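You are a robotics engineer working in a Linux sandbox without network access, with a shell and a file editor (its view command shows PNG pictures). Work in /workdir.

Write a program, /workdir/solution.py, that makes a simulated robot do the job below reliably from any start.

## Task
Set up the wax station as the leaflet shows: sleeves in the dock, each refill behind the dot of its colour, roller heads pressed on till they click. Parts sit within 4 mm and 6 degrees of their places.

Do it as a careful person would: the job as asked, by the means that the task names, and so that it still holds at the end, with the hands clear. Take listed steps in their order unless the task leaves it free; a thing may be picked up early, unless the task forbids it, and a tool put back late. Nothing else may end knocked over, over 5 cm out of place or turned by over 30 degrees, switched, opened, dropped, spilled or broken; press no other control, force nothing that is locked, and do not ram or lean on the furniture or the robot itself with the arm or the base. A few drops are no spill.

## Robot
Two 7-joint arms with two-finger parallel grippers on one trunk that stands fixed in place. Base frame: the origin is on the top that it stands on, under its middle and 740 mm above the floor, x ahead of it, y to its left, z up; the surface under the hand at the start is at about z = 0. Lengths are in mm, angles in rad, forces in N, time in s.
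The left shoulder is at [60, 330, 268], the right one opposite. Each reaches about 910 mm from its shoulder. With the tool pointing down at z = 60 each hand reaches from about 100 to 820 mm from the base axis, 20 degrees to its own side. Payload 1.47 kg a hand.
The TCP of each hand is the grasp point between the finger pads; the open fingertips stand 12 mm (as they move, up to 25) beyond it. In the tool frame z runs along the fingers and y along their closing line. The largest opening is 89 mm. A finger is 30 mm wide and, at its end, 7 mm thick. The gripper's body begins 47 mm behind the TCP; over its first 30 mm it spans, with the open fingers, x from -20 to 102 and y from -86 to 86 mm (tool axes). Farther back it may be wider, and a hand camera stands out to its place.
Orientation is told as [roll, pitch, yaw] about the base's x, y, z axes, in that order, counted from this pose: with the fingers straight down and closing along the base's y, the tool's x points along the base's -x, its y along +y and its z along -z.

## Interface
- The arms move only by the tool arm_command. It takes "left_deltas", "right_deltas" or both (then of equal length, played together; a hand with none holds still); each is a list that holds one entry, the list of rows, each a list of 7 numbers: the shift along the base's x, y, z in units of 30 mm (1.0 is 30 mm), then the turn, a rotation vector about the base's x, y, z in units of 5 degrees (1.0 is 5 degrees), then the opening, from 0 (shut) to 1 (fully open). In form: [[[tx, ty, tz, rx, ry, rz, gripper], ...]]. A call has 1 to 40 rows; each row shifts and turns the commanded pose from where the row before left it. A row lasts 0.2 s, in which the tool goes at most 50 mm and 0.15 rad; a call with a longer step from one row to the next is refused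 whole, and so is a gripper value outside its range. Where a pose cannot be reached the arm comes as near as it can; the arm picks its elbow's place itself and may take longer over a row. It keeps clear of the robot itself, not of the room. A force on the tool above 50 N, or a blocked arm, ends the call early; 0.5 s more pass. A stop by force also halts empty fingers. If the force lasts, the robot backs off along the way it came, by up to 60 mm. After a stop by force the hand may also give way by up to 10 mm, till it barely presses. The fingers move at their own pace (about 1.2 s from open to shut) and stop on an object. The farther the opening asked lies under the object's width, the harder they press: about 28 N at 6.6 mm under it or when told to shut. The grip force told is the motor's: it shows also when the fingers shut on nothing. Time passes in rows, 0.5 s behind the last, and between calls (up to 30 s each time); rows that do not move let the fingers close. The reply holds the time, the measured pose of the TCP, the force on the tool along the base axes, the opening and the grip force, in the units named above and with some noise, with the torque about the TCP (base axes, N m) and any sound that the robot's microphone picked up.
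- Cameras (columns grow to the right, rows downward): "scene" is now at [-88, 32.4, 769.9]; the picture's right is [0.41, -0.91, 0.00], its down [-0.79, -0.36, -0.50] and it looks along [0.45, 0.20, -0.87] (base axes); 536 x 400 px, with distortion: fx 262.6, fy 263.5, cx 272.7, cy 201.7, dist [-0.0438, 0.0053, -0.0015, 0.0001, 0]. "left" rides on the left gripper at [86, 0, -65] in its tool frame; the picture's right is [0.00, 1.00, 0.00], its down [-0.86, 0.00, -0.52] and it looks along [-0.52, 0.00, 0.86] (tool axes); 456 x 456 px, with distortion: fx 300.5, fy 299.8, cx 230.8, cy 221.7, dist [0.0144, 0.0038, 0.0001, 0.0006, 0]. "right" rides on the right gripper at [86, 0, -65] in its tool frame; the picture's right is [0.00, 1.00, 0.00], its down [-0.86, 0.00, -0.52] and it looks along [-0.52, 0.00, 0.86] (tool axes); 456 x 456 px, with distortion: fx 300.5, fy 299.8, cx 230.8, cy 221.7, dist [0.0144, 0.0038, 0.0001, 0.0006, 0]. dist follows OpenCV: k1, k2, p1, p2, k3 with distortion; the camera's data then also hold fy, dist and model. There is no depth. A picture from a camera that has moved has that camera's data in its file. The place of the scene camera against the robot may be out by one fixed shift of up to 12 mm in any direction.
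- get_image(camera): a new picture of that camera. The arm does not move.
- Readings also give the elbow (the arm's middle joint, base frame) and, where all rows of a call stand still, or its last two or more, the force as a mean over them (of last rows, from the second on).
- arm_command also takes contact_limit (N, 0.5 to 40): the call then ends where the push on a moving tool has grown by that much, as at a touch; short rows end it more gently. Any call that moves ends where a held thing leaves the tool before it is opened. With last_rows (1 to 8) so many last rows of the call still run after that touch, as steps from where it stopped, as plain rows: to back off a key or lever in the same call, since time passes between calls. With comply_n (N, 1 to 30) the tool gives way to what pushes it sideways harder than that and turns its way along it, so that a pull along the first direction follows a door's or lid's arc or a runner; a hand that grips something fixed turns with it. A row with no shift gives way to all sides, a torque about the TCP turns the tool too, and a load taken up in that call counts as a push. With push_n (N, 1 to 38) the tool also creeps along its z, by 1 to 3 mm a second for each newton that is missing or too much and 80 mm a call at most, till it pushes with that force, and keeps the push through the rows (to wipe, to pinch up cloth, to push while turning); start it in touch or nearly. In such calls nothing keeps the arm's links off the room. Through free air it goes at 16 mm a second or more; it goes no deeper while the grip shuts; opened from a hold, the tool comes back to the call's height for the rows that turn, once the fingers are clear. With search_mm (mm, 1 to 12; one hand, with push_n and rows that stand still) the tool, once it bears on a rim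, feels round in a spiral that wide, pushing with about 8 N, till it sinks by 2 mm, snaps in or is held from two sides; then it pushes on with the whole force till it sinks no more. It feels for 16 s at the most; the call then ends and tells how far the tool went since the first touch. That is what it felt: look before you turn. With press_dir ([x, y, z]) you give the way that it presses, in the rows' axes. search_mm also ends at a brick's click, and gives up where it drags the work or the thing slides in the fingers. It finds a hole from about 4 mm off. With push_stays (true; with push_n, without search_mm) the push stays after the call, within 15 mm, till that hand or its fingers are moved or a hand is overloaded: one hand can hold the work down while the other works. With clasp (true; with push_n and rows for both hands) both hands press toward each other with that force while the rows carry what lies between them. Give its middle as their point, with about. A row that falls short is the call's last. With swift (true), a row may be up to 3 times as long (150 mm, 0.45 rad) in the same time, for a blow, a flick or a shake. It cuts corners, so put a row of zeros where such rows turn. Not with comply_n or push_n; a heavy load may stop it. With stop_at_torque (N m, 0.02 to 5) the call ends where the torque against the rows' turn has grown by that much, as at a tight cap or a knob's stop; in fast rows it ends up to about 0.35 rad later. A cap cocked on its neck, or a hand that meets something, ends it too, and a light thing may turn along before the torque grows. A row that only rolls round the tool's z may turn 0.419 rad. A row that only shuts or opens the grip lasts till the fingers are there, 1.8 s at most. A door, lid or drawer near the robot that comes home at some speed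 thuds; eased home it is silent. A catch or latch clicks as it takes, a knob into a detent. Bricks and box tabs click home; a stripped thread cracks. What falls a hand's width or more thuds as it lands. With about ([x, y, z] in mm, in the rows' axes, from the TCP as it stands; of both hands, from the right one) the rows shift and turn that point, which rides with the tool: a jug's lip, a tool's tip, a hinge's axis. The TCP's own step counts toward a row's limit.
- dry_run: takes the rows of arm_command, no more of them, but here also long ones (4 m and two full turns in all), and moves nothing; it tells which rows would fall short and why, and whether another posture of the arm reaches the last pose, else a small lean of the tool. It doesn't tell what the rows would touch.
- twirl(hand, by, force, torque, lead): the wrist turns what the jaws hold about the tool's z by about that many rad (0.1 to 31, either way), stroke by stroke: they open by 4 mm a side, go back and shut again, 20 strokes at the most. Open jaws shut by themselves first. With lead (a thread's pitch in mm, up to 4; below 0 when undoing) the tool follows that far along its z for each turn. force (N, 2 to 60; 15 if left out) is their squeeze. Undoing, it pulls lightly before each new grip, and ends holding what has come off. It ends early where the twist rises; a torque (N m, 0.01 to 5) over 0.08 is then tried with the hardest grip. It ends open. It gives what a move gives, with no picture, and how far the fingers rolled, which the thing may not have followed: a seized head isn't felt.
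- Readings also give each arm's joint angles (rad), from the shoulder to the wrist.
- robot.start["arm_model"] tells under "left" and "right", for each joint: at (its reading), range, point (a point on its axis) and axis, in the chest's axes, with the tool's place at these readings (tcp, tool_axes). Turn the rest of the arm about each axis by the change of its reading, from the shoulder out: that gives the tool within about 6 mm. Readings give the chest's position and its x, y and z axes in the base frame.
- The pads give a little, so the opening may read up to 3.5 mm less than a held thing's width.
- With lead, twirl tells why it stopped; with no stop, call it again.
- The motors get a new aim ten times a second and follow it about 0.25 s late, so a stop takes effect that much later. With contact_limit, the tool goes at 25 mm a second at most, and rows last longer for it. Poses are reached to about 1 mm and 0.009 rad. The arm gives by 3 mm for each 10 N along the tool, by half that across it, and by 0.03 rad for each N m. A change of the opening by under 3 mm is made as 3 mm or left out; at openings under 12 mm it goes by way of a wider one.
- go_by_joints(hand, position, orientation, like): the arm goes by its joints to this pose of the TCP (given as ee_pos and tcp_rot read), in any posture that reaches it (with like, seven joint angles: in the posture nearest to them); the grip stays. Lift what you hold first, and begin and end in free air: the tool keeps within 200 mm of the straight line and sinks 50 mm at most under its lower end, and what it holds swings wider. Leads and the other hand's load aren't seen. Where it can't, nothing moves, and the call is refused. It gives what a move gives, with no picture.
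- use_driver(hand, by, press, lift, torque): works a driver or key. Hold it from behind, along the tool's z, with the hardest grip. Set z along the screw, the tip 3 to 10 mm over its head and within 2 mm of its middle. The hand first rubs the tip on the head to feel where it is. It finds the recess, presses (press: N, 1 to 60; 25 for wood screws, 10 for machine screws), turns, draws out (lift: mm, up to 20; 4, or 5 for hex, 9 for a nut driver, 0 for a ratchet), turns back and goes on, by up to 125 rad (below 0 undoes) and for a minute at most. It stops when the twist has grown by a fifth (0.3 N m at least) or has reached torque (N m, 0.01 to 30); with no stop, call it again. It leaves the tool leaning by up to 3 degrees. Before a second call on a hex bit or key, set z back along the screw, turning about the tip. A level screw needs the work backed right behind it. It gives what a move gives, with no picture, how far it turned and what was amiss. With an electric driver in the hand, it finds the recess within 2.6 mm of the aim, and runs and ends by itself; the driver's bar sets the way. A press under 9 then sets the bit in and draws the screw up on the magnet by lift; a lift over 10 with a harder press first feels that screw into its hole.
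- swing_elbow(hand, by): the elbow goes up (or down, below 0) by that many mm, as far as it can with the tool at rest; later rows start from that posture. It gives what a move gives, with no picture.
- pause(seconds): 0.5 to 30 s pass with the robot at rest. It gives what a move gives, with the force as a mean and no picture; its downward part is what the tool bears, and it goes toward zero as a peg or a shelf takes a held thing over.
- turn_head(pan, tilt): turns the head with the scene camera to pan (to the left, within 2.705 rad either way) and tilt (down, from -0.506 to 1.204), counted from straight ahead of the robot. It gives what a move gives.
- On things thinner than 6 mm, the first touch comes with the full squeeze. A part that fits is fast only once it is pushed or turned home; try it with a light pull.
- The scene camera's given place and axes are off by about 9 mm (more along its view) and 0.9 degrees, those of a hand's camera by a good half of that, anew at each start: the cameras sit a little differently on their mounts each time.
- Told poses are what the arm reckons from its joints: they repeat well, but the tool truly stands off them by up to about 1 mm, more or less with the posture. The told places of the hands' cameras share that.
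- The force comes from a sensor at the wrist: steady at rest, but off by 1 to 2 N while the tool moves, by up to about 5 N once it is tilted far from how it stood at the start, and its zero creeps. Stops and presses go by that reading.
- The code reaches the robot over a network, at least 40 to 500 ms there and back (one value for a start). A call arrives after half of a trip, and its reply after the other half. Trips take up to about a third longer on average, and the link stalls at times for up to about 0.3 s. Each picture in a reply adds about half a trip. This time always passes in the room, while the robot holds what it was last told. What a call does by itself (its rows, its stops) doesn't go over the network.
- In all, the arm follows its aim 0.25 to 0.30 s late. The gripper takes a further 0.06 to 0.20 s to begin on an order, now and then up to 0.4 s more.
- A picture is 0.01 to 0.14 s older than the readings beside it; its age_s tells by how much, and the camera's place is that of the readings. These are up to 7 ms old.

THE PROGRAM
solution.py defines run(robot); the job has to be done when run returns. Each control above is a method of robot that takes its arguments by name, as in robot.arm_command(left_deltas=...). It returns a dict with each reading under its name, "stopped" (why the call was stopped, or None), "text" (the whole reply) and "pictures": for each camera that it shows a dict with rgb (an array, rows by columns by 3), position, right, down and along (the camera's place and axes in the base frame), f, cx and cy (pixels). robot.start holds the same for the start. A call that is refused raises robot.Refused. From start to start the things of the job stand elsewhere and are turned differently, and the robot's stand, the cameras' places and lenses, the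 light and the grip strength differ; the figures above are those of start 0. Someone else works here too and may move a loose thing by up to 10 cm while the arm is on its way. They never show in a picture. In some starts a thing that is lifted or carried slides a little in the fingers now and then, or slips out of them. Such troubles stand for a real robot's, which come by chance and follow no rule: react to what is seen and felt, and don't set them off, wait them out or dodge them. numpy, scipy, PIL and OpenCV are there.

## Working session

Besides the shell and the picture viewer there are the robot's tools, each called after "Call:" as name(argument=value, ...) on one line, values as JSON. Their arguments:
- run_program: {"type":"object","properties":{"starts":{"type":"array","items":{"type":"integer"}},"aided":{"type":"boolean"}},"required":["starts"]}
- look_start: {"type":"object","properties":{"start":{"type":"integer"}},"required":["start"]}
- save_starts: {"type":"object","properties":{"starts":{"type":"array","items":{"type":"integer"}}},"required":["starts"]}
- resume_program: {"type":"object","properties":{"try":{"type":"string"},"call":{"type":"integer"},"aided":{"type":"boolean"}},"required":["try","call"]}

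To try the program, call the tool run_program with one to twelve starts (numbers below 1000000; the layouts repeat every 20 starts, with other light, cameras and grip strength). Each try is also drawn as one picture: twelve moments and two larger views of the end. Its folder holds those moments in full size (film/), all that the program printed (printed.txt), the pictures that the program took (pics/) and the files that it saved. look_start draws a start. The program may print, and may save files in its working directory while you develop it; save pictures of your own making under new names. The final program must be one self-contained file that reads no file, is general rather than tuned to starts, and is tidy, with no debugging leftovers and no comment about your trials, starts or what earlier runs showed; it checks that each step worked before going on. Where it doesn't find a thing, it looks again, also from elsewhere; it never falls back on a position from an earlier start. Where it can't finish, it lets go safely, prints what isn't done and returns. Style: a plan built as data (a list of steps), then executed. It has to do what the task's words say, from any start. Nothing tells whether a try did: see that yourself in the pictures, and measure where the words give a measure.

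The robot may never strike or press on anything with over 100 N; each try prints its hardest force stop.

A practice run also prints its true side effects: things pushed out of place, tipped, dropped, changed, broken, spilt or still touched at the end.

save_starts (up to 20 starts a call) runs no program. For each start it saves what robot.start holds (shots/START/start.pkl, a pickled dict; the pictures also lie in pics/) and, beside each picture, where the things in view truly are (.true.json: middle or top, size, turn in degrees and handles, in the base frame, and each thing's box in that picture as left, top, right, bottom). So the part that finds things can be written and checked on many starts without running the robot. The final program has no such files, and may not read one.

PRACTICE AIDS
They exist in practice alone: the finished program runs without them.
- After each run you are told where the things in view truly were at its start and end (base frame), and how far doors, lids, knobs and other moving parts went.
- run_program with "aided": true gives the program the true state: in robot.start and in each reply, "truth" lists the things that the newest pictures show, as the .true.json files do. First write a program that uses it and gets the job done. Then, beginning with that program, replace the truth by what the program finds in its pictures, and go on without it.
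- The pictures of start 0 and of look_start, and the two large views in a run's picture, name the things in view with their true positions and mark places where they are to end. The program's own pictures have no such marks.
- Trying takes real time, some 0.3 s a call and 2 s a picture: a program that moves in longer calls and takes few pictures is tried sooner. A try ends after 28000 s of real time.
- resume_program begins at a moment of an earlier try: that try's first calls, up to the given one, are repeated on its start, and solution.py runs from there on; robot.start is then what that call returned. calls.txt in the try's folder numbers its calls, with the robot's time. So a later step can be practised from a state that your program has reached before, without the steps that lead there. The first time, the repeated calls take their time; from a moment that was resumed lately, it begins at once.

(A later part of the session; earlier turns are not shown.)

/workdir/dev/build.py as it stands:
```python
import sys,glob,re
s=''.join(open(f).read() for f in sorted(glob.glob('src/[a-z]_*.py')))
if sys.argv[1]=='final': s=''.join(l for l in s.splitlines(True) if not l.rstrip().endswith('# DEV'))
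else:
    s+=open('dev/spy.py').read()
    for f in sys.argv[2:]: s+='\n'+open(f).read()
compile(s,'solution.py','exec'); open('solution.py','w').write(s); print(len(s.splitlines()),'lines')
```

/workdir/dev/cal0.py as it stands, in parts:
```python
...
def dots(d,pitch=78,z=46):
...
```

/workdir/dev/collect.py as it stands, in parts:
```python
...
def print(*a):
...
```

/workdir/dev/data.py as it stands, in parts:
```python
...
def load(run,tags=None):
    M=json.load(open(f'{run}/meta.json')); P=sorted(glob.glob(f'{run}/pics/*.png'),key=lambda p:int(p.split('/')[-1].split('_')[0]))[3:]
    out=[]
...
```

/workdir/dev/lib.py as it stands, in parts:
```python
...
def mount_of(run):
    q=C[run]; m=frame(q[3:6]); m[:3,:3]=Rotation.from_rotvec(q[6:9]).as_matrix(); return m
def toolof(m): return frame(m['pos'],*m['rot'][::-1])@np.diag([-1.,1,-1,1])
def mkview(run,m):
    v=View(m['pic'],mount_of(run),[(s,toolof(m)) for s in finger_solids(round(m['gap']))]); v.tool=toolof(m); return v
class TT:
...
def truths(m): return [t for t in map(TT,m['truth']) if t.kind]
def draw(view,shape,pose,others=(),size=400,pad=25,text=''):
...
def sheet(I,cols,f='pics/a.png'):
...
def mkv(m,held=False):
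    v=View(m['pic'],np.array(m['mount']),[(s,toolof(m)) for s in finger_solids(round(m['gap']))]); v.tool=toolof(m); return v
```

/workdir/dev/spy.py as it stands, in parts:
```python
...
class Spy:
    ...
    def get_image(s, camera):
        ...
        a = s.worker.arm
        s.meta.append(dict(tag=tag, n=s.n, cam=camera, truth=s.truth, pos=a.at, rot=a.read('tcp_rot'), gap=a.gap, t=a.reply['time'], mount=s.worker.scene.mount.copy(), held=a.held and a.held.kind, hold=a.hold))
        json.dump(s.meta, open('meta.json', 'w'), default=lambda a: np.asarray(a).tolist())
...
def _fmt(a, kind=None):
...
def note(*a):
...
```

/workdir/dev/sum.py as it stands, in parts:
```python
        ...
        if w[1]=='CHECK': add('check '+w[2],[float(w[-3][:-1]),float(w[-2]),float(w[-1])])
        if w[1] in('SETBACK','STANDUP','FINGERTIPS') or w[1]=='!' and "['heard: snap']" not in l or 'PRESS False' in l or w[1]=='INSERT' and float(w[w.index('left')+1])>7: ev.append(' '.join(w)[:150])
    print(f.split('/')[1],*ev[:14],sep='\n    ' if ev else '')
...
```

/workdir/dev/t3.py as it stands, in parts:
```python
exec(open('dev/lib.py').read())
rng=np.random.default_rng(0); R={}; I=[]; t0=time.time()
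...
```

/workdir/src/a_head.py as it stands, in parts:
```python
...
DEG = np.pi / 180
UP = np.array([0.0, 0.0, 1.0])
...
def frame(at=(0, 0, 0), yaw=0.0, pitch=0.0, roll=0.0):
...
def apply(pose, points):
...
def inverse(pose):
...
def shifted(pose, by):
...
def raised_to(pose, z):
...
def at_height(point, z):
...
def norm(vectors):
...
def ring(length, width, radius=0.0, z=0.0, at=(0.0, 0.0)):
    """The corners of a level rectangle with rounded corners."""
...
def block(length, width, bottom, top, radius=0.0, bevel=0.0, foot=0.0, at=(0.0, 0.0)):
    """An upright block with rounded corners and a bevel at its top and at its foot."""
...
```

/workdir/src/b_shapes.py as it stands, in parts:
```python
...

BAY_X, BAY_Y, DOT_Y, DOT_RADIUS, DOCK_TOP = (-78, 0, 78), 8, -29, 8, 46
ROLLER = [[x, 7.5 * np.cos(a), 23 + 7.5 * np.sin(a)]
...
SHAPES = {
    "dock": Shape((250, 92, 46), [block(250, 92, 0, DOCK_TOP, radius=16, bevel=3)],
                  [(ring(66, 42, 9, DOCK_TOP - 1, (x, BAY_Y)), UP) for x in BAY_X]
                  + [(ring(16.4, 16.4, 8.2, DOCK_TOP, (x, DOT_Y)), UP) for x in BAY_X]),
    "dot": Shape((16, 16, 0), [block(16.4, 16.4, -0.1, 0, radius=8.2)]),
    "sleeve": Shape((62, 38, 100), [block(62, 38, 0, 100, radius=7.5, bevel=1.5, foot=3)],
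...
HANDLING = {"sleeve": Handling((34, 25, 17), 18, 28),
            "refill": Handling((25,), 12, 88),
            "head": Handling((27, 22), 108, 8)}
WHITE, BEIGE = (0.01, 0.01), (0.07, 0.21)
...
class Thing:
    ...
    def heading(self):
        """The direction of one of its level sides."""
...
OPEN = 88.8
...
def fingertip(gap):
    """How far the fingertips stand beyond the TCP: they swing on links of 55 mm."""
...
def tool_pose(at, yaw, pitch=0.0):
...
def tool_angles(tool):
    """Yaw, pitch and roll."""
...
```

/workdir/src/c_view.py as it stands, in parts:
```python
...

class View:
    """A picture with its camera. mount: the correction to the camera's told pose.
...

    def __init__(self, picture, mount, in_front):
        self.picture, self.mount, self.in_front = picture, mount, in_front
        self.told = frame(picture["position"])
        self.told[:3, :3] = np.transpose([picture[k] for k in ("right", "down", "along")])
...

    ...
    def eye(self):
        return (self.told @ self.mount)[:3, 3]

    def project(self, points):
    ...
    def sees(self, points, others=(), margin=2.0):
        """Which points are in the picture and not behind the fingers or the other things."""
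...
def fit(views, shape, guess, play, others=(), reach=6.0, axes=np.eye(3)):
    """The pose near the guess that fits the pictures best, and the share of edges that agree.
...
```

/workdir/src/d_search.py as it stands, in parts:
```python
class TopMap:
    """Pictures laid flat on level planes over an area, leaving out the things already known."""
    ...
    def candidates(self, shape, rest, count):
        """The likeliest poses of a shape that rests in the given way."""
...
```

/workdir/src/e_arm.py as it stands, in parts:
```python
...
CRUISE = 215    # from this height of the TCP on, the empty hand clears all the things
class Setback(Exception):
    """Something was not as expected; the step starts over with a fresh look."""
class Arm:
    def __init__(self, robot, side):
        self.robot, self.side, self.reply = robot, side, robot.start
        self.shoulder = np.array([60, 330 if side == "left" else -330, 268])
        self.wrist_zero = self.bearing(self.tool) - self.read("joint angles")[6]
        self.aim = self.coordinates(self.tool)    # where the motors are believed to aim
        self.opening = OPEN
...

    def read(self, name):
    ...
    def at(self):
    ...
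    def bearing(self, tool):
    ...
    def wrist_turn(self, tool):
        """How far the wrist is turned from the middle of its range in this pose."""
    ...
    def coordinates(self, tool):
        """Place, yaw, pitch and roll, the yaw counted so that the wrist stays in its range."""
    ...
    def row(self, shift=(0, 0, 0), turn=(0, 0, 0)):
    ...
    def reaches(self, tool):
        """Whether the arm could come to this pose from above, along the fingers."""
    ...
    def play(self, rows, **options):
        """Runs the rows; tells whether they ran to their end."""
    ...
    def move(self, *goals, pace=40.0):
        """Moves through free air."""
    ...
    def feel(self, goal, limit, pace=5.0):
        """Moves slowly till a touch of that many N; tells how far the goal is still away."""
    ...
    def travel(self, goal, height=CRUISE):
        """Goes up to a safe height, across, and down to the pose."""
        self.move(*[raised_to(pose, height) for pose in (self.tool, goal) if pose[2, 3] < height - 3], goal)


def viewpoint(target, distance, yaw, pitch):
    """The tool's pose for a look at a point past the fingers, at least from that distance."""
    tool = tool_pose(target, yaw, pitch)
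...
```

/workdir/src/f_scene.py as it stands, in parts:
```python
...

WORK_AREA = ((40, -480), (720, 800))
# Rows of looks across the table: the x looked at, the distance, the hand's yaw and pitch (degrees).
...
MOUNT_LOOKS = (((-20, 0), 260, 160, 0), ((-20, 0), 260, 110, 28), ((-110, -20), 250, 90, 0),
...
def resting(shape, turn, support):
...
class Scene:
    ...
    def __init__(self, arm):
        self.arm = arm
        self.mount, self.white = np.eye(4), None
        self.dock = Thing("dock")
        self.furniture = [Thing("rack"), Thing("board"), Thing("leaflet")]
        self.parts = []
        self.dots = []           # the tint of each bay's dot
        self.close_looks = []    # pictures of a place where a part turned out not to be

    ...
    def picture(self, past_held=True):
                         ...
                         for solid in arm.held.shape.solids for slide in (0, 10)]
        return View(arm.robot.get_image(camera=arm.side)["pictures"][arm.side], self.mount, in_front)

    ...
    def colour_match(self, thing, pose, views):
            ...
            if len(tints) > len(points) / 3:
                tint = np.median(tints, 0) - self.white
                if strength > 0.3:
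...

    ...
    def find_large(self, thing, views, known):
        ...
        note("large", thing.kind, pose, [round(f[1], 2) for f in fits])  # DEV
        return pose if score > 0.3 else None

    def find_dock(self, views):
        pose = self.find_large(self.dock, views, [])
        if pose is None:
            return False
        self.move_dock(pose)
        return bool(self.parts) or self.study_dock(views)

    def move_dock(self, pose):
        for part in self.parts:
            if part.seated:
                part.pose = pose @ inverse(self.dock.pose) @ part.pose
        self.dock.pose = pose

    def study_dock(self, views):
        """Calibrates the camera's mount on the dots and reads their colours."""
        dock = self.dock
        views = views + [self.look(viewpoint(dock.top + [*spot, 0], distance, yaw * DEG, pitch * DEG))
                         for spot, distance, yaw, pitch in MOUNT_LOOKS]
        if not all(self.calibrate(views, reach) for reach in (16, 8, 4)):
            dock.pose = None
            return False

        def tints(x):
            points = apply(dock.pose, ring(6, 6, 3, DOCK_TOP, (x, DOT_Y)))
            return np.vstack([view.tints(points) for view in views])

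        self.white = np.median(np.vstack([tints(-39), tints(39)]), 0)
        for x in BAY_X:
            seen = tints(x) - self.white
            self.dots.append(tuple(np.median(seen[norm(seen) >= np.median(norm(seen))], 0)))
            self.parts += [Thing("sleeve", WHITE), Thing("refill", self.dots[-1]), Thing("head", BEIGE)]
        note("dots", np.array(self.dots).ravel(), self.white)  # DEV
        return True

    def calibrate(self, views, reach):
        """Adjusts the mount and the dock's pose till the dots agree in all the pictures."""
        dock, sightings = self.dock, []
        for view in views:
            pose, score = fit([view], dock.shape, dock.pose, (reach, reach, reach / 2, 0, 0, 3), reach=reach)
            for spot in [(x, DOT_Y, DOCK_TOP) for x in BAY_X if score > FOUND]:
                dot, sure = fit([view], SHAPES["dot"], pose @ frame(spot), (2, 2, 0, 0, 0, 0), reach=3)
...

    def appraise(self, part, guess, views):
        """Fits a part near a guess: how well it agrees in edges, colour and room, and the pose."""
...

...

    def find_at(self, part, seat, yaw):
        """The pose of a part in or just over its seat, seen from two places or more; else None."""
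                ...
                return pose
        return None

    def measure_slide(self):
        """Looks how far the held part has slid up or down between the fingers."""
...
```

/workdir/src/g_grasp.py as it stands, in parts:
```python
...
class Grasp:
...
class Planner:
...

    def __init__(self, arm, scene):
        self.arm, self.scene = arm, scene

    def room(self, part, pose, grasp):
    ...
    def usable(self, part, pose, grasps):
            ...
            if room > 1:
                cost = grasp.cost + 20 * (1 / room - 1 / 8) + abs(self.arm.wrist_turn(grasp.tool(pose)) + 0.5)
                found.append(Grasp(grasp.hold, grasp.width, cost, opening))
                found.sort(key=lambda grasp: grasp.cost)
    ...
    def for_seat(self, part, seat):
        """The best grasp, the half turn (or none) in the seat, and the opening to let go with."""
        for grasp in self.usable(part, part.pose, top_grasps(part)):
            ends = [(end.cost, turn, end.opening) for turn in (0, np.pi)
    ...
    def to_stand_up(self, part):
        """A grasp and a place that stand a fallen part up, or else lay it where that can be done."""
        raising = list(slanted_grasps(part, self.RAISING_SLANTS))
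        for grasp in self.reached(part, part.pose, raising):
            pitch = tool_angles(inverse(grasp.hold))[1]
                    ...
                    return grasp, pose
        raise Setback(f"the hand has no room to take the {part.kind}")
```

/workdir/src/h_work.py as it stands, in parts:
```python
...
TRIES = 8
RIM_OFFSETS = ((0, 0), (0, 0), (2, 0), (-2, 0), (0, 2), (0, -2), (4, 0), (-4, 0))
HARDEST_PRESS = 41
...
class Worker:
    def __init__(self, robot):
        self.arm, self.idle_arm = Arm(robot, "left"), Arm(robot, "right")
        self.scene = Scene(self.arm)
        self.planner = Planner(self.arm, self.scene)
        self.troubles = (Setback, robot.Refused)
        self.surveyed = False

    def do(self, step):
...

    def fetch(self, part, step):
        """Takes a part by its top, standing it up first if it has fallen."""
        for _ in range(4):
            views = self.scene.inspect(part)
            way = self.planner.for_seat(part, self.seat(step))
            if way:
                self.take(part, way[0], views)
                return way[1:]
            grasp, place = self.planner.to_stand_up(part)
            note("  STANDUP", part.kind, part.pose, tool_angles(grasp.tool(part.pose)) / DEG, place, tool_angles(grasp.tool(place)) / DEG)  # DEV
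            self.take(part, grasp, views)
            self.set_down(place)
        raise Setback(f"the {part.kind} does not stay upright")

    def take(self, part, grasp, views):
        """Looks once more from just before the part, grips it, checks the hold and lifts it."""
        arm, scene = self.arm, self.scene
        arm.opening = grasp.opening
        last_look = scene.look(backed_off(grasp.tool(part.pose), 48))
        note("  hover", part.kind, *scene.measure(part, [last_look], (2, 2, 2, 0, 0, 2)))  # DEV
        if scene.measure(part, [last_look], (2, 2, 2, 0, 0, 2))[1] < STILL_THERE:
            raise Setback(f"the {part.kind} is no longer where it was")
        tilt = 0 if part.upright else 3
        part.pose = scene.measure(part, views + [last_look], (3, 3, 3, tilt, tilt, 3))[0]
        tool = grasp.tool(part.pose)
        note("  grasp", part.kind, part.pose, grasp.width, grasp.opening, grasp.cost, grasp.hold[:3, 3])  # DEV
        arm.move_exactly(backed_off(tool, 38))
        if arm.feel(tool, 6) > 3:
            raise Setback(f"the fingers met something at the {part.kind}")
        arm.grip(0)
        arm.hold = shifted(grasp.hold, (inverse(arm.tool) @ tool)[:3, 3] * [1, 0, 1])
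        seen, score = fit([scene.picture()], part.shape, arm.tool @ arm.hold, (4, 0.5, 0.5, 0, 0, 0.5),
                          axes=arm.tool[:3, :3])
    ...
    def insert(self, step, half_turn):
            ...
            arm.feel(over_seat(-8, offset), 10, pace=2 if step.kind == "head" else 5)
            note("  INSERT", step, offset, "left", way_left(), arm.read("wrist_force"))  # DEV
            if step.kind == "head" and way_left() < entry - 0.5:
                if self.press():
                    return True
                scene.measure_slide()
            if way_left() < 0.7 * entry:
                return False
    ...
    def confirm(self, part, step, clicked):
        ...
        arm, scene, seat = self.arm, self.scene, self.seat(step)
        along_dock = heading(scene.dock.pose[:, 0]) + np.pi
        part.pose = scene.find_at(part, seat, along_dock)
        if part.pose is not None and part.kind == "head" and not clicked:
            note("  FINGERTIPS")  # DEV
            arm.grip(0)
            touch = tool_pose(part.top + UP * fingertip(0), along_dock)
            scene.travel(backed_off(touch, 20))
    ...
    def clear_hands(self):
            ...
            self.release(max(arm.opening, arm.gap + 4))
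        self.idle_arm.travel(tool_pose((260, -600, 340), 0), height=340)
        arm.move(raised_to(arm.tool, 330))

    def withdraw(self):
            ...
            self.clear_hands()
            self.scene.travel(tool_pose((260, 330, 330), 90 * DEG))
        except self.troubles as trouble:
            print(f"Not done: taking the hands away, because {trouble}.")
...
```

```bash
cd /workdir && cat > dev/ed.py <<'E'
def edit(p,*pairs):
    p='src/'+p; s=open(p).read()
    for a,b in zip(pairs[::2],pairs[1::2]):
        assert s.count(a)==1,(p,s.count(a),a)
        s=s.replace(a,b)
    open(p,'w').write(s)
def between(p,a,b,new):
    p='src/'+p; s=open(p).read(); assert s.count(a)==1,(p,s.count(a),a)
    i=s.index(a); j=s.index(b,i+len(a)) if b else len(s)
    open(p,'w').write(s[:i]+new+s[j:])
E
python3 - <<'E'
exec(open('dev/ed.py').read())
edit('b_shapes.py',
"BAY_X, BAY_Y, DOT_Y, DOT_RADIUS, DOCK_TOP = (-78, 0, 78), 8, -29, 8, 46","BAY_X, BAY_Y, DOT_Y, DOCK_TOP = (-78, 0, 78), 8, -29, 46",
"radius=16, bevel=3)]","radius=16, bevel=2.5, foot=2.5)]",
"ring(66, 42, 9, DOCK_TOP - 1, (x, BAY_Y))","ring(63, 39, 8, DOCK_TOP - 2, (x, BAY_Y))",
"ring(16.4, 16.4, 8.2, DOCK_TOP, (x, DOT_Y))","ring(16, 16, 8, DOCK_TOP, (x, DOT_Y))",
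"block(16.4, 16.4, -0.1, 0, radius=8.2)","block(16, 16, -0.1, 0, radius=8)")
edit('e_arm.py',
"""        self.shoulder = np.array([60, 330 if side == "left" else -330, 268])
        self.wrist_zero = self.bearing(self.tool) - self.read("joint angles")[6]
""","""        self.mirror = 1 if side == "left" else -1
        self.shoulder = np.array([60, 330 * self.mirror, 268])
        self.wrist_zero = self.bearing(self.tool) - self.mirror * self.read("joint angles")[6]
        self.mount = np.eye(4)                    # the correction to its camera's told pose
        self.calibrated = False
""",
"""if pose[2, 3] < height - 3], goal)
""","""if pose[2, 3] < height - 3], goal)

    def park(self):
        self.travel(tool_pose((260, 560 * self.mirror, 340), 120 * self.mirror * DEG), height=340)
""")
edit('f_scene.py',
"WORK_AREA = ((40, -480), (720, 800))","WORK_AREA = ((0, -520), (720, 800))",
"""        self.arm = arm
        self.mount, self.white = np.eye(4), None
""","""        self.arm = arm           # the arm at work
""",
"""        self.dots = []           # the tint of each bay's dot
""","""        self.white = None        # the tint of the dock's top, as the arm's camera shows it
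        self.dots = []           # the tint of each bay's dot, counted from white
""",
"self.mount, in_front)","arm.mount, in_front)",
"return pose if score > 0.3 else None","return pose if score > 0.27 else None",
)
between('f_scene.py',"    def find_dock(self","    def appraise(",'''    def find_dock(self, views):
        """Tells whether the dock's place is known. The first time, its dots tell what parts to seek."""
        dock = self.dock
        if self.parts and self.measure(dock, views, (1, 1, 0, 0, 0, 1), reach=3)[1] > STILL_THERE:
            return True
        pose = self.find_large(dock, views, [])
        if pose is None:
            return False
        for part in self.parts:
            if part.seated:
                part.pose = pose @ inverse(dock.pose) @ part.pose
        dock.pose = pose
        if not self.parts:
            views = self.calibrate(views)
            for x in BAY_X if self.arm.calibrated else ():
                seen = self.tints_on_dock(views, x) - self.arm.white
                self.dots.append(tuple(np.median(seen[norm(seen) >= np.median(norm(seen))], 0)))
                self.parts += [Thing("sleeve", WHITE), Thing("refill", self.dots[-1]), Thing("head", BEIGE)]
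            note("dots", np.array(self.dots).ravel())  # DEV
        return bool(self.parts)

    def tints_on_dock(self, views, *places):
        """The tints seen at these places along the row of dots."""
        points = apply(self.dock.pose, np.vstack([ring(6, 6, 3, DOCK_TOP, (x, DOT_Y)) for x in places]))
        return np.vstack([view.tints(points, self.others(self.dock)) for view in views])

    def calibrate(self, views):
        """Looks at the dock from all round to learn the camera's mount and its white; gives the
        pictures."""
        arm = self.arm
        views = views + [self.look(viewpoint(self.dock.top + [x, y * arm.mirror, 0], distance,
                                             yaw * arm.mirror * DEG, pitch * DEG))
                         for x, y, distance, yaw, pitch in MOUNT_LOOKS]
        arm.calibrated = all(self.adjust_mount(views, reach) for reach in (16, 8, 4))
        if arm.calibrated:
            arm.white = np.median(self.tints_on_dock(views, -39, 39), 0)
        return views

    def adjust_mount(self, views, reach):
        """Adjusts the mount and the dock's pose till the dots agree in all the pictures."""
        dock, others, sightings = self.dock, self.others(self.dock), []
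        for view in views:
            pose, score = fit([view], dock.shape, dock.pose, (reach, reach, reach / 2, 0, 0, 3), others, reach)
            for spot in [(x, DOT_Y, DOCK_TOP) for x in BAY_X if score > FOUND]:
                dot, sure = fit([view], SHAPES["dot"], pose @ frame(spot), (2, 2, 0, 0, 0, 0), reach=3)
                if sure > 0.7 and view.sees(apply(dot, ring(18, 18)), others).all():
                    sightings.append((view, spot, view.project(dot[:3, 3])))

        def misses(q):
            self.arm.mount[:] = frame(q[:3], *q[3:6] * DEG)
            pose = dock.pose @ frame((q[6], q[7], 0), q[8] * DEG)
            errors = [view.project(apply(pose, spot)) - pixel for view, spot, pixel in sightings]
            return np.r_[np.ravel(errors), q / 30]

        best = least_squares(misses, np.zeros(9), loss="soft_l1", f_scale=0.3, x_scale="jac").x
        note("calib", len(sightings), np.sqrt(np.mean(misses(best) ** 2)), best)  # DEV
        if np.median(np.abs(misses(best))) > 1 or len(sightings) < 8:
            self.arm.mount[:] = np.eye(4)
            return False
        dock.pose = dock.pose @ frame((best[6], best[7], 0), best[8] * DEG)
        return True

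''')
edit('f_scene.py',
"""        self.white = None        # the tint of the dock's top, as the arm's camera shows it
""","",
"tint = np.median(tints, 0) - self.white","tint = np.median(tints, 0) - view.arm.white",
"""return View(arm.robot.get_image(camera=arm.side)["pictures"][arm.side], arm.mount, in_front)""",
"""return View(arm.robot.get_image(camera=arm.side)["pictures"][arm.side], arm.camera, in_front)""")
s=open('src/f_scene.py').read()
for a,b in (("arm.mount","arm.camera.mount"),("view.arm.white","view.camera.white"),("arm.white","arm.camera.white"),("arm.calibrated","arm.camera.calibrated")): s=s.replace(a,b)
open('src/f_scene.py','w').write(s)
edit('e_arm.py',"""        self.mount = np.eye(4)                    # the correction to its camera's told pose
        self.calibrated = False
""","""        self.camera = Camera()
""")
between('c_view.py',"class View:","        self.told = frame",'''class Camera:
    """What has been learnt about a hand camera."""

    def __init__(self):
        self.calibrated = False
        self.mount = np.eye(4)      # the correction to its told pose
        self.white = np.zeros(2)    # the tint that it gives to a white thing


class View:
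    """A hand camera's picture. in_front: the fingers and what they hold, as solids with poses."""

    def __init__(self, picture, camera, in_front):
        self.picture, self.camera, self.in_front = picture, camera, in_front
''')
s=open('src/c_view.py').read().replace("self.told @ self.mount","self.told @ self.camera.mount"); open('src/c_view.py','w').write(s)
between('f_scene.py',"    def find_at(","    def measure_slide",'''    def find_at(self, part, seat):
        """The pose of a part in or just over its seat, seen from the front and from above; else None."""
        self.arm.move(raised_to(self.arm.tool, max(self.arm.at[2], CRUISE)))
        self.arm.opening = OPEN
        for turn in (90, 130):
            over = tool_pose(at_height(seat[:3, 3], CRUISE + 10), self.dock.heading + turn * DEG)
            views = [self.look(over @ frame((back, 0, 0))) for back in (-45, 35)]
            pose, score = max((self.measure(part, views, (3, 3, 3, 0, 0, 3), 4, shifted(seat, UP * lift))
                               for lift in (0, 3, 6, 9)), key=lambda found: found[1])
            note("  CHECK", part.kind, pose, (pose - seat)[:3, 3], score, self.colour_match(part, pose, views))  # DEV
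            if score > FOUND and (part.kind != "refill" or self.colour_match(part, pose, views) > 0.3):
                return pose
        return None

''')
edit('g_grasp.py',
"""    def __init__(self, arm, scene):
        self.arm, self.scene = arm, scene
""","""    def __init__(self, scene):
        self.scene, self.arm = scene, scene.arm
""",
"""                cost = grasp.cost + 20 * (1 / room - 1 / 8) + abs(self.arm.wrist_turn(grasp.tool(pose)) + 0.5)
""","""                wrist = self.arm.mirror * self.arm.wrist_turn(grasp.tool(pose))
                cost = grasp.cost + 20 * (1 / room - 1 / 8) + abs(wrist + 0.5)
""",
"for grasp in self.usable(part, part.pose, top_grasps(part)):","for grasp in self.usable(part, part.pose, top_grasps(part)):",
"""        raising = list(slanted_grasps(part, self.RAISING_SLANTS))
""","""        raising = list(top_grasps(part) if part.pose[2, 2] > 0.8 else slanted_grasps(part, self.RAISING_SLANTS))
""",
"""        raise Setback(f"the hand has no room to take the {part.kind}")
""","""        return None
""")
edit('h_work.py',
"""        self.arm, self.idle_arm = Arm(robot, "left"), Arm(robot, "right")
        self.scene = Scene(self.arm)
        self.planner = Planner(self.arm, self.scene)
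        self.troubles = (Setback, robot.Refused)
        self.surveyed = False
""","""        self.left, self.right = Arm(robot, "left"), Arm(robot, "right")
        self.scene = Scene(self.left)
        self.troubles = (Setback, robot.Refused)
        self.surveyed = False

    @property
    def arm(self):
        return self.scene.arm

    @property
    def planner(self):
        return Planner(self.scene)
""",
"RIM_OFFSETS = ((0, 0), (0, 0), (2, 0), (-2, 0), (0, 2), (0, -2), (4, 0), (-4, 0))",
"RIM_OFFSETS = sorted(itertools.product((0, 1.8, -1.8, 3.6, -3.6), (0, 1.9, -1.9)), key=norm)[:11]",
"""            note("  INSERT", step, offset, "left", way_left(), arm.read("wrist_force"))  # DEV
""","""            note("  INSERT", step, offset, "left", way_left(), arm.read("wrist_force"))  # DEV
            if step.kind != "head" and way_left() > 0.7 * entry:
                arm.play([arm.row()] * 2, push_n=10, search_mm=5)
                arm.feel(shifted(arm.tool, -UP * (way_left() + 8)), 10)
                note("  SEARCHED", way_left(), arm.read("wrist_force"))  # DEV
""",
"""        along_dock = heading(scene.dock.pose[:, 0]) + np.pi
        part.pose = scene.find_at(part, seat, along_dock)
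""","""        part.pose = scene.find_at(part, seat)
""",
"touch = tool_pose(part.top + UP * fingertip(0), along_dock)","touch = tool_pose(part.top + UP * fingertip(0), scene.dock.heading + np.pi)",
"""            part.pose = scene.find_at(part, seat, along_dock)
""","""            part.pose = scene.find_at(part, seat)
""",
"""        self.idle_arm.travel(tool_pose((260, -600, 340), 0), height=340)
        arm.move(raised_to(arm.tool, 330))
""","""        self.right.park()
        self.scene.arm = self.left
        self.left.move(raised_to(self.left.tool, 330))
""",
"""            self.scene.travel(tool_pose((260, 330, 330), 90 * DEG))
""","""            self.left.park()
""")
between('h_work.py',"    def fetch(","    def take(",'''    def fetch(self, part, step):
        """Takes a part by its top, after standing it up on free table if that is needed."""
        for _ in range(4):
            views = self.scene.inspect(part)
            way = self.planner.for_seat(part, self.seat(step))
            if way and self.arm.reaches(way[0].tool(part.pose)):
                self.take(part, way[0], views)
                return way[1:]
            if not self.stand_up(part, views) and not self.hand_over(part):
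                raise Setback(f"neither hand can get at the {part.kind}")
        raise Setback(f"the {part.kind} does not stay upright")

    def stand_up(self, part, views):
        """Moves a part to free table, upright if it can; tells whether there was a way to."""
        way = self.planner.to_stand_up(part)
        if way:
            note("  STANDUP", self.arm.side, part.kind, part.pose, tool_angles(way[0].tool(part.pose)) / DEG, way[1], tool_angles(way[0].tool(way[1])) / DEG)  # DEV
            self.take(part, way[0], views)
            self.set_down(way[1])
        return bool(way)

    def hand_over(self, part):
        """Lets the right arm bring a part that the left one can't get at; tells whether it could."""
        self.left.park()
        self.scene.arm = self.right
        if not self.right.camera.calibrated:
            self.scene.calibrate([])
        done = self.stand_up(part, self.scene.inspect(part))
        self.clear_hands()
        return done

''')
s=open('dev/spy.py').read().replace("s.worker.scene.mount.copy()","a.camera.mount.copy()"); open('dev/spy.py','w').write(s)
s=open('dev/lib.py').read().replace("def toolof","def cam(m):\n    c=Camera(); c.mount=m; return c\ndef toolof").replace("mount_of(run),[","cam(mount_of(run)),[").replace("np.array(m['mount']),[","cam(np.array(m['mount'])),["); open('dev/lib.py','w').write(s)
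s=open('dev/sum.py').read().replace("'SETBACK','STANDUP',","'SETBACK','STANDUP','SEARCHED',").replace("' '.join(w)[:150]","' '.join(w).replace('; the commanded pose is now the measured one','')[:150]"); open('dev/sum.py','w').write(s)
E
python3 dev/build.py dev && python3 dev/t3.py | grep dock; sed -n 298,303p runs/014_start1/calls.txt
```

```text
1303 lines
('tg dock for head', 'above') 38 mean [0.08 0.11 0.   0.03 0.94 0.  ] sd [0.39 0.46 0.   0.32 0.02] max [0.71 0.9  0.   0.66] minscore 0.89
('tg dock for head', 'held2') 38 mean [0.09 0.19 0.   0.04 0.94 0.  ] sd [0.49 0.46 0.   0.33 0.02] max [0.93 1.02 0.   0.59] minscore 0.88
('tg dock for refill', 'above') 39 mean [0.26 0.1  0.   0.02 0.94 0.  ] sd [0.47 0.44 0.   0.33 0.02] max [1.22 0.81 0.   0.56] minscore 0.90
('tg dock for refill', 'held2') 39 mean [0.27 0.23 0.   0.02 0.94 0.  ] sd [0.57 0.43 0.   0.33 0.02] max [1.31 0.91 0.   0.56] minscore 0.89
('tg dock for sleeve', 'above') 39 mean [0.09 0.08 0.   0.02 0.92 0.  ] sd [0.35 0.41 0.   0.33 0.05] max [0.85 0.85 0.   0.51] minscore 0.83
('tg dock for sleeve', 'held2') 39 mean [ 0.16  0.1   0.   -0.02  0.77  0.  ] sd [0.43 0.43 0.   0.34 0.06] max [1.09 0.88 0.   0.71] minscore 0.67
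298 543.4 s arm_command
299 543.7 s get_image
300 547.6 s arm_command
301 548.8 s arm_command
302 549.9 s arm_command
303 551.5 s arm_command
```

Call:
resume_program(try="014_start1", call=300, aided=true)

```text
start 1: the program crashed; ended at 571 s after 12 calls; force stops 0; side effects: none; picture: runs/018_start1/film.png
truly, at the start (base frame, mm): wax heater dock middle [383.0, 78.0, 23.0], turned -101.0 degrees; heater sleeve middle [320.0, 458.0, 56.0], turned -90.0 degrees; honey wax refill middle [364.0, -201.0, 66.0], turned -90.0 degrees; heater sleeve middle [325.0, 361.0, 56.0], turned -147.0 degrees; aloe wax refill middle [365.0, -273.0, 66.0], turned -90.0 degrees; heater sleeve middle [320.0, 282.0, 56.0], turned -90.0 degrees; berry wax refill middle [364.0, -129.0, 66.0], turned -90.0 degrees; roller head middle [284.0, -122.0, 21.0], turned -90.0 degrees; roller head middle [274.0, -197.0, 21.0], turned -172.0 degrees; roller head middle [291.0, -259.0, 21.0], turned -116.0 degrees; wax station leaflet middle [588.0, 74.0, 133.0], turned -91.0 degrees; wax refill board middle [324.0, -202.0, 15.0], turned -90.0 degrees
truly, at the end (base frame, mm): wax heater dock middle [383.0, 78.0, 23.0], turned -101.0 degrees; heater sleeve middle [377.0, -1.0, 68.0], turned -101.0 degrees; honey wax refill middle [406.0, 152.0, 88.0], turned -101.0 degrees; heater sleeve middle [392.0, 77.0, 68.0], turned 79.0 degrees; aloe wax refill middle [392.0, 77.0, 88.0], turned -101.0 degrees; heater sleeve middle [406.0, 152.0, 68.0], turned -101.0 degrees; berry wax refill middle [377.0, -1.0, 88.0], turned -101.0 degrees; roller head middle [392.0, 77.0, 153.0], turned -101.0 degrees; roller head middle [339.0, -378.0, 12.0], turned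 -86.0 degrees; roller head middle [406.0, 152.0, 153.0], turned -102.0 degrees; heater sleeve board middle [320.0, 370.0, 3.0], turned -90.0 degrees
Traceback (most recent call last):
  File "solution.py", line 1253, in run
    reason = worker.do(step)
  File "solution.py", line 1029, in do
    self.scene.survey()
    ~~~~~~~~~~~~~~~~~^^
  File "solution.py", line 692, in survey
    if not self.find_dock(views):
           ~~~~~~~~~~~~~~^^^^^^^
  File "solution.py", line 722, in find_dock
    views = self.calibrate(views)
  File "solution.py", line 741, in calibrate
    for x, y, distance, yaw, pitch in MOUNT_LOOKS]
        ^^^^^^^^^^^^^^^^^^^^^^^^^^
ValueError: not enough values to unpack (expected 5, got 4)
```

```bash
cd /workdir && python3 - <<'E'
exec(open('dev/ed.py').read())
between('f_scene.py',"# Looks at the dock","RESTS =",'''# Looks at the dock for a camera's mount: the point looked at (x, y from the dock), distance, yaw, pitch.
MOUNT_LOOKS = ((-20, 0, 260, 160, 0), (-20, 0, 260, 110, 28), (-110, -20, 250, 90, 0), (0, 70, 250, 90, 0),
               (0, -50, 320, 90, 0), (-20, 0, 250, 55, -10), (-20, 0, 300, 15, 20), (-20, 0, 250, 5, 0))
''')
E
cat > dev/res.py <<'E'
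# resume: rebuilds what the program knew (seated parts from the truth of the given run)
def run(robot):
    robot = Spy(robot); worker = Worker(robot); robot.worker = worker; S = worker.scene; R = RESUME
    worker.left.wrist_zero, worker.right.wrist_zero = 168 * DEG, -171 * DEG
    for a in (worker.left, worker.right): a.aim = a.coordinates(a.tool)
    c = worker.left.camera; c.mount[:] = R['mount']; c.white = np.array(R['white']); c.calibrated = True
    S.dock.pose = np.array(R['dock']); S.dots = [tuple(d) for d in R['dots']]
    for d in S.dots: S.parts += [Thing("sleeve", WHITE), Thing("refill", d), Thing("head", BEIGE)]
    plan = make_plan()
    for step, pose in zip(plan, R['seated']):
        if pose is not None:
            p = step.part = S.parts[3 * step.bay + list(HANDLING).index(step.kind)]; p.pose = np.array(pose); p.seated = True
    for step in plan:
        reason = not step.part and worker.do(step)
        if reason: print(f"Not done: {step}, because {reason}.")
    worker.withdraw()
E
cat > dev/mkres.py <<'E'
# mkres.py run call -> dev/_res.py
exec(open('dev/lib.py').read()); exec(open('dev/spy.py').read())
run,call='runs/'+sys.argv[1],int(sys.argv[2]); M=[m for m in load(run) if m['n']<=call and m['cam']=='left']
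class A: held=None; camera=cam(np.array(M[-1]['mount']))
S=Scene(A()); S.dock.pose=[t for m in M for t in truths(m) if t.kind=='dock'][-1].pose
V=[mkv(m) for m in M[:13]]
for v in V: v.camera=A.camera
S.dock.pose=S.measure(S.dock,V)[0]; white=np.median(S.tints_on_dock(V,-39,39),0); dots=[]
for x in BAY_X:
    seen=S.tints_on_dock(V,x)-white; dots.append(np.median(seen[norm(seen)>=np.median(norm(seen))],0).tolist())
seated=[]
for kind,z in (('sleeve',18),('refill',30),('head',138)):
    for x in BAY_X:
        c=apply(S.dock.pose,(x,BAY_Y,z)); T=[t.pose.tolist() for m in M for t in truths(m) if t.kind==kind and norm(t.pose[:3,3]-c)<4]
        seated.append(T[-1] if T else None)
print([s is not None for s in seated])
open('dev/_res.py','w').write('RESUME='+repr(dict(mount=M[-1]['mount'],white=white.tolist(),dock=S.dock.pose.tolist(),dots=dots,seated=seated))+'\n'+open('dev/res.py').read())
E
python3 dev/mkres.py 014_start1 300 && python3 dev/build.py dev dev/_res.py
```

```text
[True, True, True, True, True, True, True, True, False]
1320 lines
```

Call:
resume_program(try="014_start1", call=300, aided=true)

```text
start 1: the program ran to its end; ended at 1590 s after 351 calls; force stops 0; side effects: none; picture: runs/019_start1/film.png
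truly, at the start (base frame, mm): wax heater dock middle [383.0, 78.0, 23.0], turned -101.0 degrees; heater sleeve middle [320.0, 458.0, 56.0], turned -90.0 degrees; honey wax refill middle [364.0, -201.0, 66.0], turned -90.0 degrees; heater sleeve middle [325.0, 361.0, 56.0], turned -147.0 degrees; aloe wax refill middle [365.0, -273.0, 66.0], turned -90.0 degrees; heater sleeve middle [320.0, 282.0, 56.0], turned -90.0 degrees; berry wax refill middle [364.0, -129.0, 66.0], turned -90.0 degrees; roller head middle [284.0, -122.0, 21.0], turned -90.0 degrees; roller head middle [274.0, -197.0, 21.0], turned -172.0 degrees; roller head middle [291.0, -259.0, 21.0], turned -116.0 degrees; wax station leaflet middle [588.0, 74.0, 133.0], turned -91.0 degrees; wax refill board middle [324.0, -202.0, 15.0], turned -90.0 degrees
truly, at the end (base frame, mm): wax heater dock middle [383.0, 78.0, 23.0], turned -101.0 degrees; heater sleeve middle [377.0, -1.0, 68.0], turned -101.0 degrees; honey wax refill middle [406.0, 152.0, 88.0], turned -101.0 degrees; heater sleeve middle [392.0, 77.0, 68.0], turned 79.0 degrees; aloe wax refill middle [392.0, 77.0, 88.0], turned -101.0 degrees; heater sleeve middle [406.0, 152.0, 68.0], turned -101.0 degrees; berry wax refill middle [377.0, -1.0, 88.0], turned -101.0 degrees; roller head middle [392.0, 77.0, 153.0], turned -101.0 degrees; roller head middle [125.0, -20.0, 15.0], turned -153.0 degrees; roller head middle [406.0, 152.0, 153.0], turned -102.0 degrees; heater sleeve board middle [320.0, 370.0, 3.0], turned -90.0 degrees
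Not done: head in bay 3, because the head was not found.
```

```bash
cd /workdir && grep -v 'large [rbl]' runs/019_start1/log.txt | cut -c1-220 | head -30; awk -F'[# ]' '$2>=24 && $2<=75' runs/019_start1/trace.txt | cut -c1-170
```

```text
#2     ! ['heard: thud'] [273.90 -196.30 329.70] 88.80
#12 found head <275.6 -205.5 18.0 y7.3 t91>(err -0.5 0.6 -1.4 y-0.7) 0.72
#12 STEP head in bay 3
#16   near head <276.0 -205.5 19.7 y8.3 t96>(err 0.1 0.7 -0.8 y0.3) 0.74
#16 found head <276.0 -205.5 19.8 y8.3 t96>(err 0.1 0.7 -0.8 y0.3) 0.75
#16   lean head <276.0 -205.5 20.2 y8.3 t97>(err 0.1 0.8 -0.6 y0.3) 96.94 0.00
#22   STANDUP left head <276.0 -205.5 19.8 y8.3 t96>(err 0.1 0.7 -0.8 y0.3) [98.28 -5.91 0.03] <143.0 7.5 12.5 y-60.0 t90>(err -148.0 221.0 -6.5 y-68.0) [30.00 -0.00 0.00]
#24   hover head <276.2 -205.0 19.0 y7.9 t96>(err 0.2 1.2 -1.5 y-0.1) 0.72
#24   grasp head <276.1 -205.3 19.7 y8.2 t97>(err 0.2 1.0 -1.1 y0.2) 51 67 -2.52 [-10.50 -0.00 13.97]
#28   gripped head 50.80 -0.94 0.34
#37   near head <145.6 8.3 14.7 y-59.4 t80>(err 8.8 4.9 5.2 y0.6) 0.21
#37 found head <136.8 3.6 17.8 y-60.0 t111>(err 0.6 0.6 0.5 y0.0) 0.75
#37   lean head <136.8 3.5 17.9 y-60.1 t111>(err 0.6 0.7 0.5 y-0.1) 111.32 0.00
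#51   STANDUP left head <136.8 3.6 17.8 y-60.0 t111>(err 0.6 0.6 0.5 y0.0) [29.54 -20.87 1.36] <117.0 7.5 12.5 y60.0 t90>(err 6.0 4.0 0.5 y-60.0) [150.00 -0.00 0.00]
#53   hover head <137.0 4.3 17.5 y-58.1 t111>(err 1.1 1.0 0.2 y1.9) 0.61
#53   grasp head <136.7 3.7 18.1 y-59.7 t112>(err 0.7 0.6 0.6 y0.3) 51 67 -2.46 [-10.50 -0.00 13.97]
#59   gripped head 51.20 0.40 0.62
#61     ! ['heard: thud', 'stopped in row 16 (left hand): the held thing left the tool; the commanded pose is now the measured one'] [125.60 1.40 236.50] 22.80
#61 SETBACK head in bay 3 it slipped out of the fingers
#93 STEP head in bay 3
#98   CHECK head <377.2 0.4 142.0 y-100.6 t0>(err -14.8 -76.6 4.0 y0.4) [0.23 1.38 3.95] 0.26 0.25
#102   CHECK head <373.1 -1.1 142.1 y-103.0 t0>(err -18.9 -78.1 4.1 y-2.0) [-3.86 -0.14 4.12] 0.34 0.25
#102 SETBACK head in bay 3 the head was not found
#134 STEP head in bay 3
#139   CHECK head <377.3 0.1 141.9 y-100.6 t0>(err -14.7 -76.9 3.9 y0.4) [0.30 1.11 3.93] 0.28 0.25
#143   CHECK head <373.8 -0.8 140.7 y-101.4 t0>(err -18.2 -77.8 2.7 y-0.4) [-3.20 0.24 2.73] 0.33 0.26
#143 SETBACK head in bay 3 the head was not found
#175 STEP head in bay 3
#180   CHECK head <377.2 -0.7 141.9 y-101.2 t0>(err -14.8 -77.7 3.9 y-0.2) [0.19 0.32 3.87] 0.28 0.25
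#184   CHECK head <373.7 -1.0 141.0 y-101.6 t0>(err -18.3 -78.0 3.0 y-0.6) [-3.32 -0.01 3.03] 0.36 0.25
#25 598.0 left 3 {} [278.80 -222.30 69.60] [-0.11 -6.88 98.26] [-0.30 -0.10 -0.10] 66.80 [171.00 131.90 459.90] [1.00 0.70 0.27 1.52 -0.23 1.07 -0.09]
#26 600.4 left 8 {'contact_limit': 6} [277.80 -216.70 32.30] [0.40 -6.99 98.20] [0.10 -0.10 0.30] 66.80 [177.10 124.90 450.10] [0.99 0.74 0.26 1.56 -0.24 0.99 -0.09]
#27 602.6 left 1 {} [277.90 -216.90 32.80] [0.40 -6.93 98.20] [-0.10 -0.30 0.30] 50.80 [177.10 126.00 450.10] [0.99 0.74 0.26 1.56 -0.24 0.99 -0.09]
#29 606.8 left 14 {} [277.50 -217.10 214.60] [0.40 -6.88 98.09] [-0.40 0.10 -0.20] 50.80 [154.90 160.10 493.00] [0.98 0.55 0.31 1.34 -0.18 1.40 -0.13]
#30 611.2 left 17 {} [135.00 3.60 51.50] [-0.11 -0.06 30.08] [-0.20 -0.30 -0.10] 50.80 [57.00 299.10 564.30] [0.97 -0.08 0.39 2.73 0.06 0.49 -1.32]
#31 614.9 left 15 {'contact_limit': 4} [134.70 2.80 28.20] [-0.11 -0.06 30.08] [0.10 0.30 0.70] 50.80 [73.10 277.20 561.00] [0.95 0.01 0.39 2.73 -0.02 0.40 -1.26]
#32 616.5 left 1 {} [134.60 2.70 28.20] [-0.11 -0.06 30.08] [-0.20 -0.20 0.20] 66.40 [73.10 276.00 561.00] [0.95 0.01 0.39 2.73 -0.02 0.40 -1.26]
#33 618.4 left 5 {} [134.80 3.10 78.40] [-0.11 -0.06 30.08] [-0.10 -0.30 -0.10] 66.40 [40.90 321.90 565.00] [0.98 -0.18 0.39 2.71 0.12 0.59 -1.35]
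#34 624.0 left 24 {} [155.50 -6.70 214.40] [-0.29 -4.98 165.18] [-0.20 -0.30 0.20] 88.80 [-33.10 346.00 550.00] [0.52 -0.45 0.66 2.41 0.36 1.18 0.71]
#36 628.2 left 14 {} [140.90 39.70 214.40] [-0.23 15.13 74.77] [0.00 -0.50 -0.10] 88.80 [-36.00 473.00 511.00] [1.03 -0.79 0.16 2.78 0.34 0.96 -0.85]
#52 638.8 left 14 {} [109.50 -12.20 71.90] [1.43 -20.86 29.79] [-0.10 -0.40 0.30] 66.80 [64.00 268.90 559.10] [1.05 0.03 0.53 2.50 -0.42 0.87 -0.72]
#54 640.6 left 2 {} [112.40 -11.50 63.50] [-0.17 -21.43 30.31] [-0.10 -0.10 0.10] 66.80 [65.90 265.20 558.90] [1.05 0.05 0.52 2.52 -0.47 0.84 -0.67]
#55 641.8 left 2 {} [112.60 -11.10 62.50] [-0.17 -21.43 30.31] [-0.40 -0.30 0.60] 66.80 [67.20 265.20 558.10] [1.05 0.05 0.52 2.52 -0.47 0.83 -0.67]
#56 643.1 left 2 {} [111.30 -10.30 62.40] [-0.17 -21.43 30.31] [-0.10 -0.30 0.20] 66.80 [65.90 264.90 559.00] [1.06 0.05 0.53 2.52 -0.47 0.83 -0.66]
#57 645.5 left 8 {'contact_limit': 6} [124.20 -4.30 26.80] [0.40 -21.60 30.08] [-0.60 -0.20 0.00] 66.80 [85.10 237.90 550.00] [1.04 0.16 0.48 2.53 -0.61 0.76 -0.58]
#58 647.7 left 1 {} [123.90 -4.60 27.10] [0.29 -21.60 30.08] [-0.50 -0.30 0.10] 51.20 [85.10 237.90 550.00] [1.04 0.16 0.49 2.53 -0.61 0.76 -0.58]
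#60 651.9 left 14 {} [124.00 -4.40 216.10] [0.29 -21.60 30.08] [-0.10 -0.30 -0.10] 51.20 [16.00 358.00 561.00] [1.06 -0.31 0.48 2.37 -0.20 1.24 -1.02]
#61 655.6 left 24 {} [125.60 1.40 236.50] [-0.11 -3.72 130.69] [0.00 -0.20 0.40] 22.80 [-19.10 381.00 550.10] [0.82 -0.47 0.46 2.40 0.24 1.24 0.29]
#62 656.9 right 2 {} [259.90 -560.40 340.20] [0.11 0.11 -120.21] [-0.50 -0.30 0.10] 88.80 [-56.10 -278.00 536.90] [-0.52 -0.61 -0.24 2.25 -0.13 1.49 -1.75]
#63 658.6 left 4 {} [125.30 1.30 330.30] [0.00 -3.61 130.58] [-0.20 -0.20 -0.10] 0.00 [-21.90 385.00 549.00] [0.81 -0.49 0.42 2.15 0.21 1.50 0.29]
#64 661.2 left 8 {} [311.10 -165.80 333.00] [0.23 24.98 90.07] [-0.10 -0.10 -0.10] 88.80 [82.00 291.10 561.80] [0.79 -0.03 0.24 1.90 0.29 0.91 -0.68]
#66 663.8 left 6 {} [310.20 24.20 333.60] [0.17 25.10 90.18] [-0.30 -0.60 0.00] 88.80 [-19.80 393.90 547.10] [0.69 -0.53 0.03 2.34 0.39 1.07 -1.00]
#68 666.3 left 6 {} [309.70 214.10 333.70] [0.00 24.98 90.13] [0.00 -0.80 0.00] 88.80 [-95.00 441.90 496.00] [0.55 -0.86 -0.31 2.48 0.18 1.36 -1.27]
#70 668.9 left 6 {} [309.80 404.80 334.10] [0.00 24.98 90.13] [-0.10 -0.30 -0.50] 88.80 [-104.90 444.00 488.00] [0.44 -0.87 -0.70 2.29 -0.08 1.61 -1.62]
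#72 671.5 left 6 {} [310.10 593.80 333.70] [0.00 24.98 90.01] [-0.30 -0.60 0.30] 88.80 [-44.10 475.00 506.00] [0.67 -0.68 -1.22 1.84 -0.24 1.77 -2.00]
#74 692.2 left 5 {} [209.50 537.70 293.50] [-0.17 14.78 69.90] [0.20 -0.40 0.10] 88.80 [-150.00 436.80 450.10] [0.30 -1.03 -0.83 2.29 -0.47 1.82 -2.17]
```

```bash
cd /workdir && grep 'large' runs/019_start1/log.txt | sed -n 4,12p | cut -c1-120; cat > dev/t16.py <<'E'
exec(open('dev/lib.py').read()); exec(open('dev/spy.py').read()); exec(open('dev/_res.py').readline())
run='runs/019_start1'; 
import os; print(sorted(os.listdir(run+'/pics'))[:8])
E
python3 dev/t16.py
```

```text
#73 large rack <324.1 -201.1 0.0 y-89.6 t0> [0.71, 0.47, 0.29, 0.26, 0.25, 0.23]
#73 large board <319.7 369.8 0.0 y90.0 t0> [0.89, 0.89, 0.54, 0.54, 0.52, 0.51]
#73 large leaflet <589.6 74.6 0.0 y88.8 t0> [0.12, 0.12, 0.74, 0.74, 0.11, 0.11, 0.6, 0.59, 0.16, 0.16, 0.53, 0.53, 0.12
#83 large rack <324.4 -201.0 -0.0 y-89.6 t0> [0.71, 0.43, 0.26, 0.24, 0.31, 0.27]
#83 large board <319.9 369.8 0.0 y-90.0 t0> [0.82, 0.82, 0.51, 0.51, 0.5, 0.49]
#83 large leaflet <590.0 74.7 0.0 y88.9 t0> [0.13, 0.11, 0.66, 0.66, 0.13, 0.11, 0.53, 0.53, 0.13, 0.12, 0.48, 0.48, 0.1
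#93 large rack <324.4 -201.2 0.0 y-89.6 t0> [0.72, 0.44, 0.25, 0.24, 0.24, 0.22]
#93 large board <319.7 369.9 -0.0 y-90.0 t0> [0.81, 0.81, 0.52, 0.52, 0.49, 0.49]
#93 large leaflet <588.8 74.8 0.0 y88.9 t0> [0.13, 0.13, 0.6, 0.6, 0.15, 0.16, 0.43, 0.43, 0.14, 0.13, 0.6, 0.6, 0.13, 0
['346_left.json', '346_left.png', '348_left.json', '348_left.png', '350_left.json', '350_left.png', '352_left.json', '352_left.png']
```

```bash
cd /workdir && sed -i "s/key=lambda p:int(p.split('\/')\[-1\].split('_')\[0\]))\[3:\]/key=lambda p:int(p.split('\/')[-1].split('_')[0])); P=[p for p in P if '\/000_' not in p]/" dev/data.py && cat > dev/t16.py <<'E'
exec(open('dev/lib.py').read()); exec(open('dev/spy.py').read()); exec(open('dev/_res.py').readline())
run='runs/019_start1'; M=[m for m in load(run) if 61<m['n']<=93]; print(len(load(run)),len(glob.glob(run+'/pics/*.png')))
class A: held=None; camera=cam(np.array(M[-1]['mount']))
A.camera.white=np.array(RESUME['white'])
S=Scene(A()); S.dock.pose=np.array(RESUME['dock']); V=[mkv(m) for m in M]
for v in V: v.camera=A.camera
p=Thing('head',BEIGE); S.parts=[p]; true=frame((125,-20,0),-153*DEG); I=[]
for m,v in zip(M,V):
    if v.sees(true[None,:3,3])[0]:
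        print(m['n'],[t for t in m['truth'] if 'head' in t['name'] and t['centre'][2]<50],S.appraise(p,true,[v])[0],S.colour_match(p,true,[v])); I.append(draw(v,p.shape,true,size=300,text=str(m['n'])))
for k in (5,10,15):
    print(k,S.appraise(p,true,V[:k])[0],S.appraise(p,shifted(true,UP*4),V[:k])[0],[_fmt(g) for g in TopMap(V[:k],WORK_AREA,S.others(),2).candidates(p.shape,resting(p.shape,frame(),4),6)])
sheet(I,4)
E
python3 dev/t16.py
```

```text
146 146
67 [{'name': 'roller head', 'centre': [125.0, -20.0, 15.0], 'size': [51.0, 25.0, 30.0], 'yaw': -153.0, 'tilt': 169, 'foot_top_z': [-2.0, 31.0]}] 0.042924310398006114 0.08283095448499612
69 [{'name': 'roller head', 'centre': [125.0, -20.0, 15.0], 'size': [51.0, 25.0, 30.0], 'yaw': -153.0, 'tilt': 169, 'foot_top_z': [-2.0, 31.0]}] 0.0418379211080492 0.08801614677678543
79 [{'name': 'roller head', 'centre': [125.0, -20.0, 15.0], 'size': [51.0, 25.0, 30.0], 'yaw': -153.0, 'tilt': 169, 'foot_top_z': [-2.0, 31.0]}] 0.0 0.0
81 [{'name': 'roller head', 'centre': [125.0, -20.0, 15.0], 'size': [51.0, 25.0, 30.0], 'yaw': -153.0, 'tilt': 169, 'foot_top_z': [-2.0, 31.0]}] 0.060700775119947814 0.10493864639832298
83 [{'name': 'roller head', 'centre': [125.0, -20.0, 15.0], 'size': [51.0, 25.0, 30.0], 'yaw': -153.0, 'tilt': 169, 'foot_top_z': [-2.0, 31.0]}] 0.05673409384768343 0.11307067248286011
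87 [{'name': 'roller head', 'centre': [125.0, -20.0, 15.0], 'size': [51.0, 25.0, 30.0], 'yaw': -153.0, 'tilt': 169, 'foot_top_z': [-2.0, 31.0]}] 0.050669270869312874 0.0911996855840791
5 0.04521226969871738 0.04398140835577937 ['<126.0 -16.0 4.0 y30.0 t0>', '<386.0 -128.0 4.0 y-90.0 t0>', '<386.0 -202.0 4.0 y90.0 t0>', '<366.0 -128.0 4.0 y90.0 t0>', '<368.0 -274.0 4.0 y90.0 t0>', '<386.0 -274.0 4.0 y90.0 t0>']
10 0.06309149617235253 0.06441789050349425 ['<126.0 -18.0 4.0 y24.0 t0>', '<360.0 -272.0 4.0 y90.0 t0>', '<360.0 -200.0 4.0 y-90.0 t0>', '<360.0 -128.0 4.0 y90.0 t0>', '<370.0 -200.0 4.0 y-90.0 t0>', '<370.0 -272.0 4.0 y90.0 t0>']
15 0.06309149617235253 0.06441789050349425 ['<126.0 -18.0 4.0 y24.0 t0>', '<360.0 -272.0 4.0 y90.0 t0>', '<360.0 -200.0 4.0 y-90.0 t0>', '<360.0 -128.0 4.0 y-90.0 t0>', '<370.0 -274.0 4.0 y90.0 t0>', '<370.0 -200.0 4.0 y-90.0 t0>']
```

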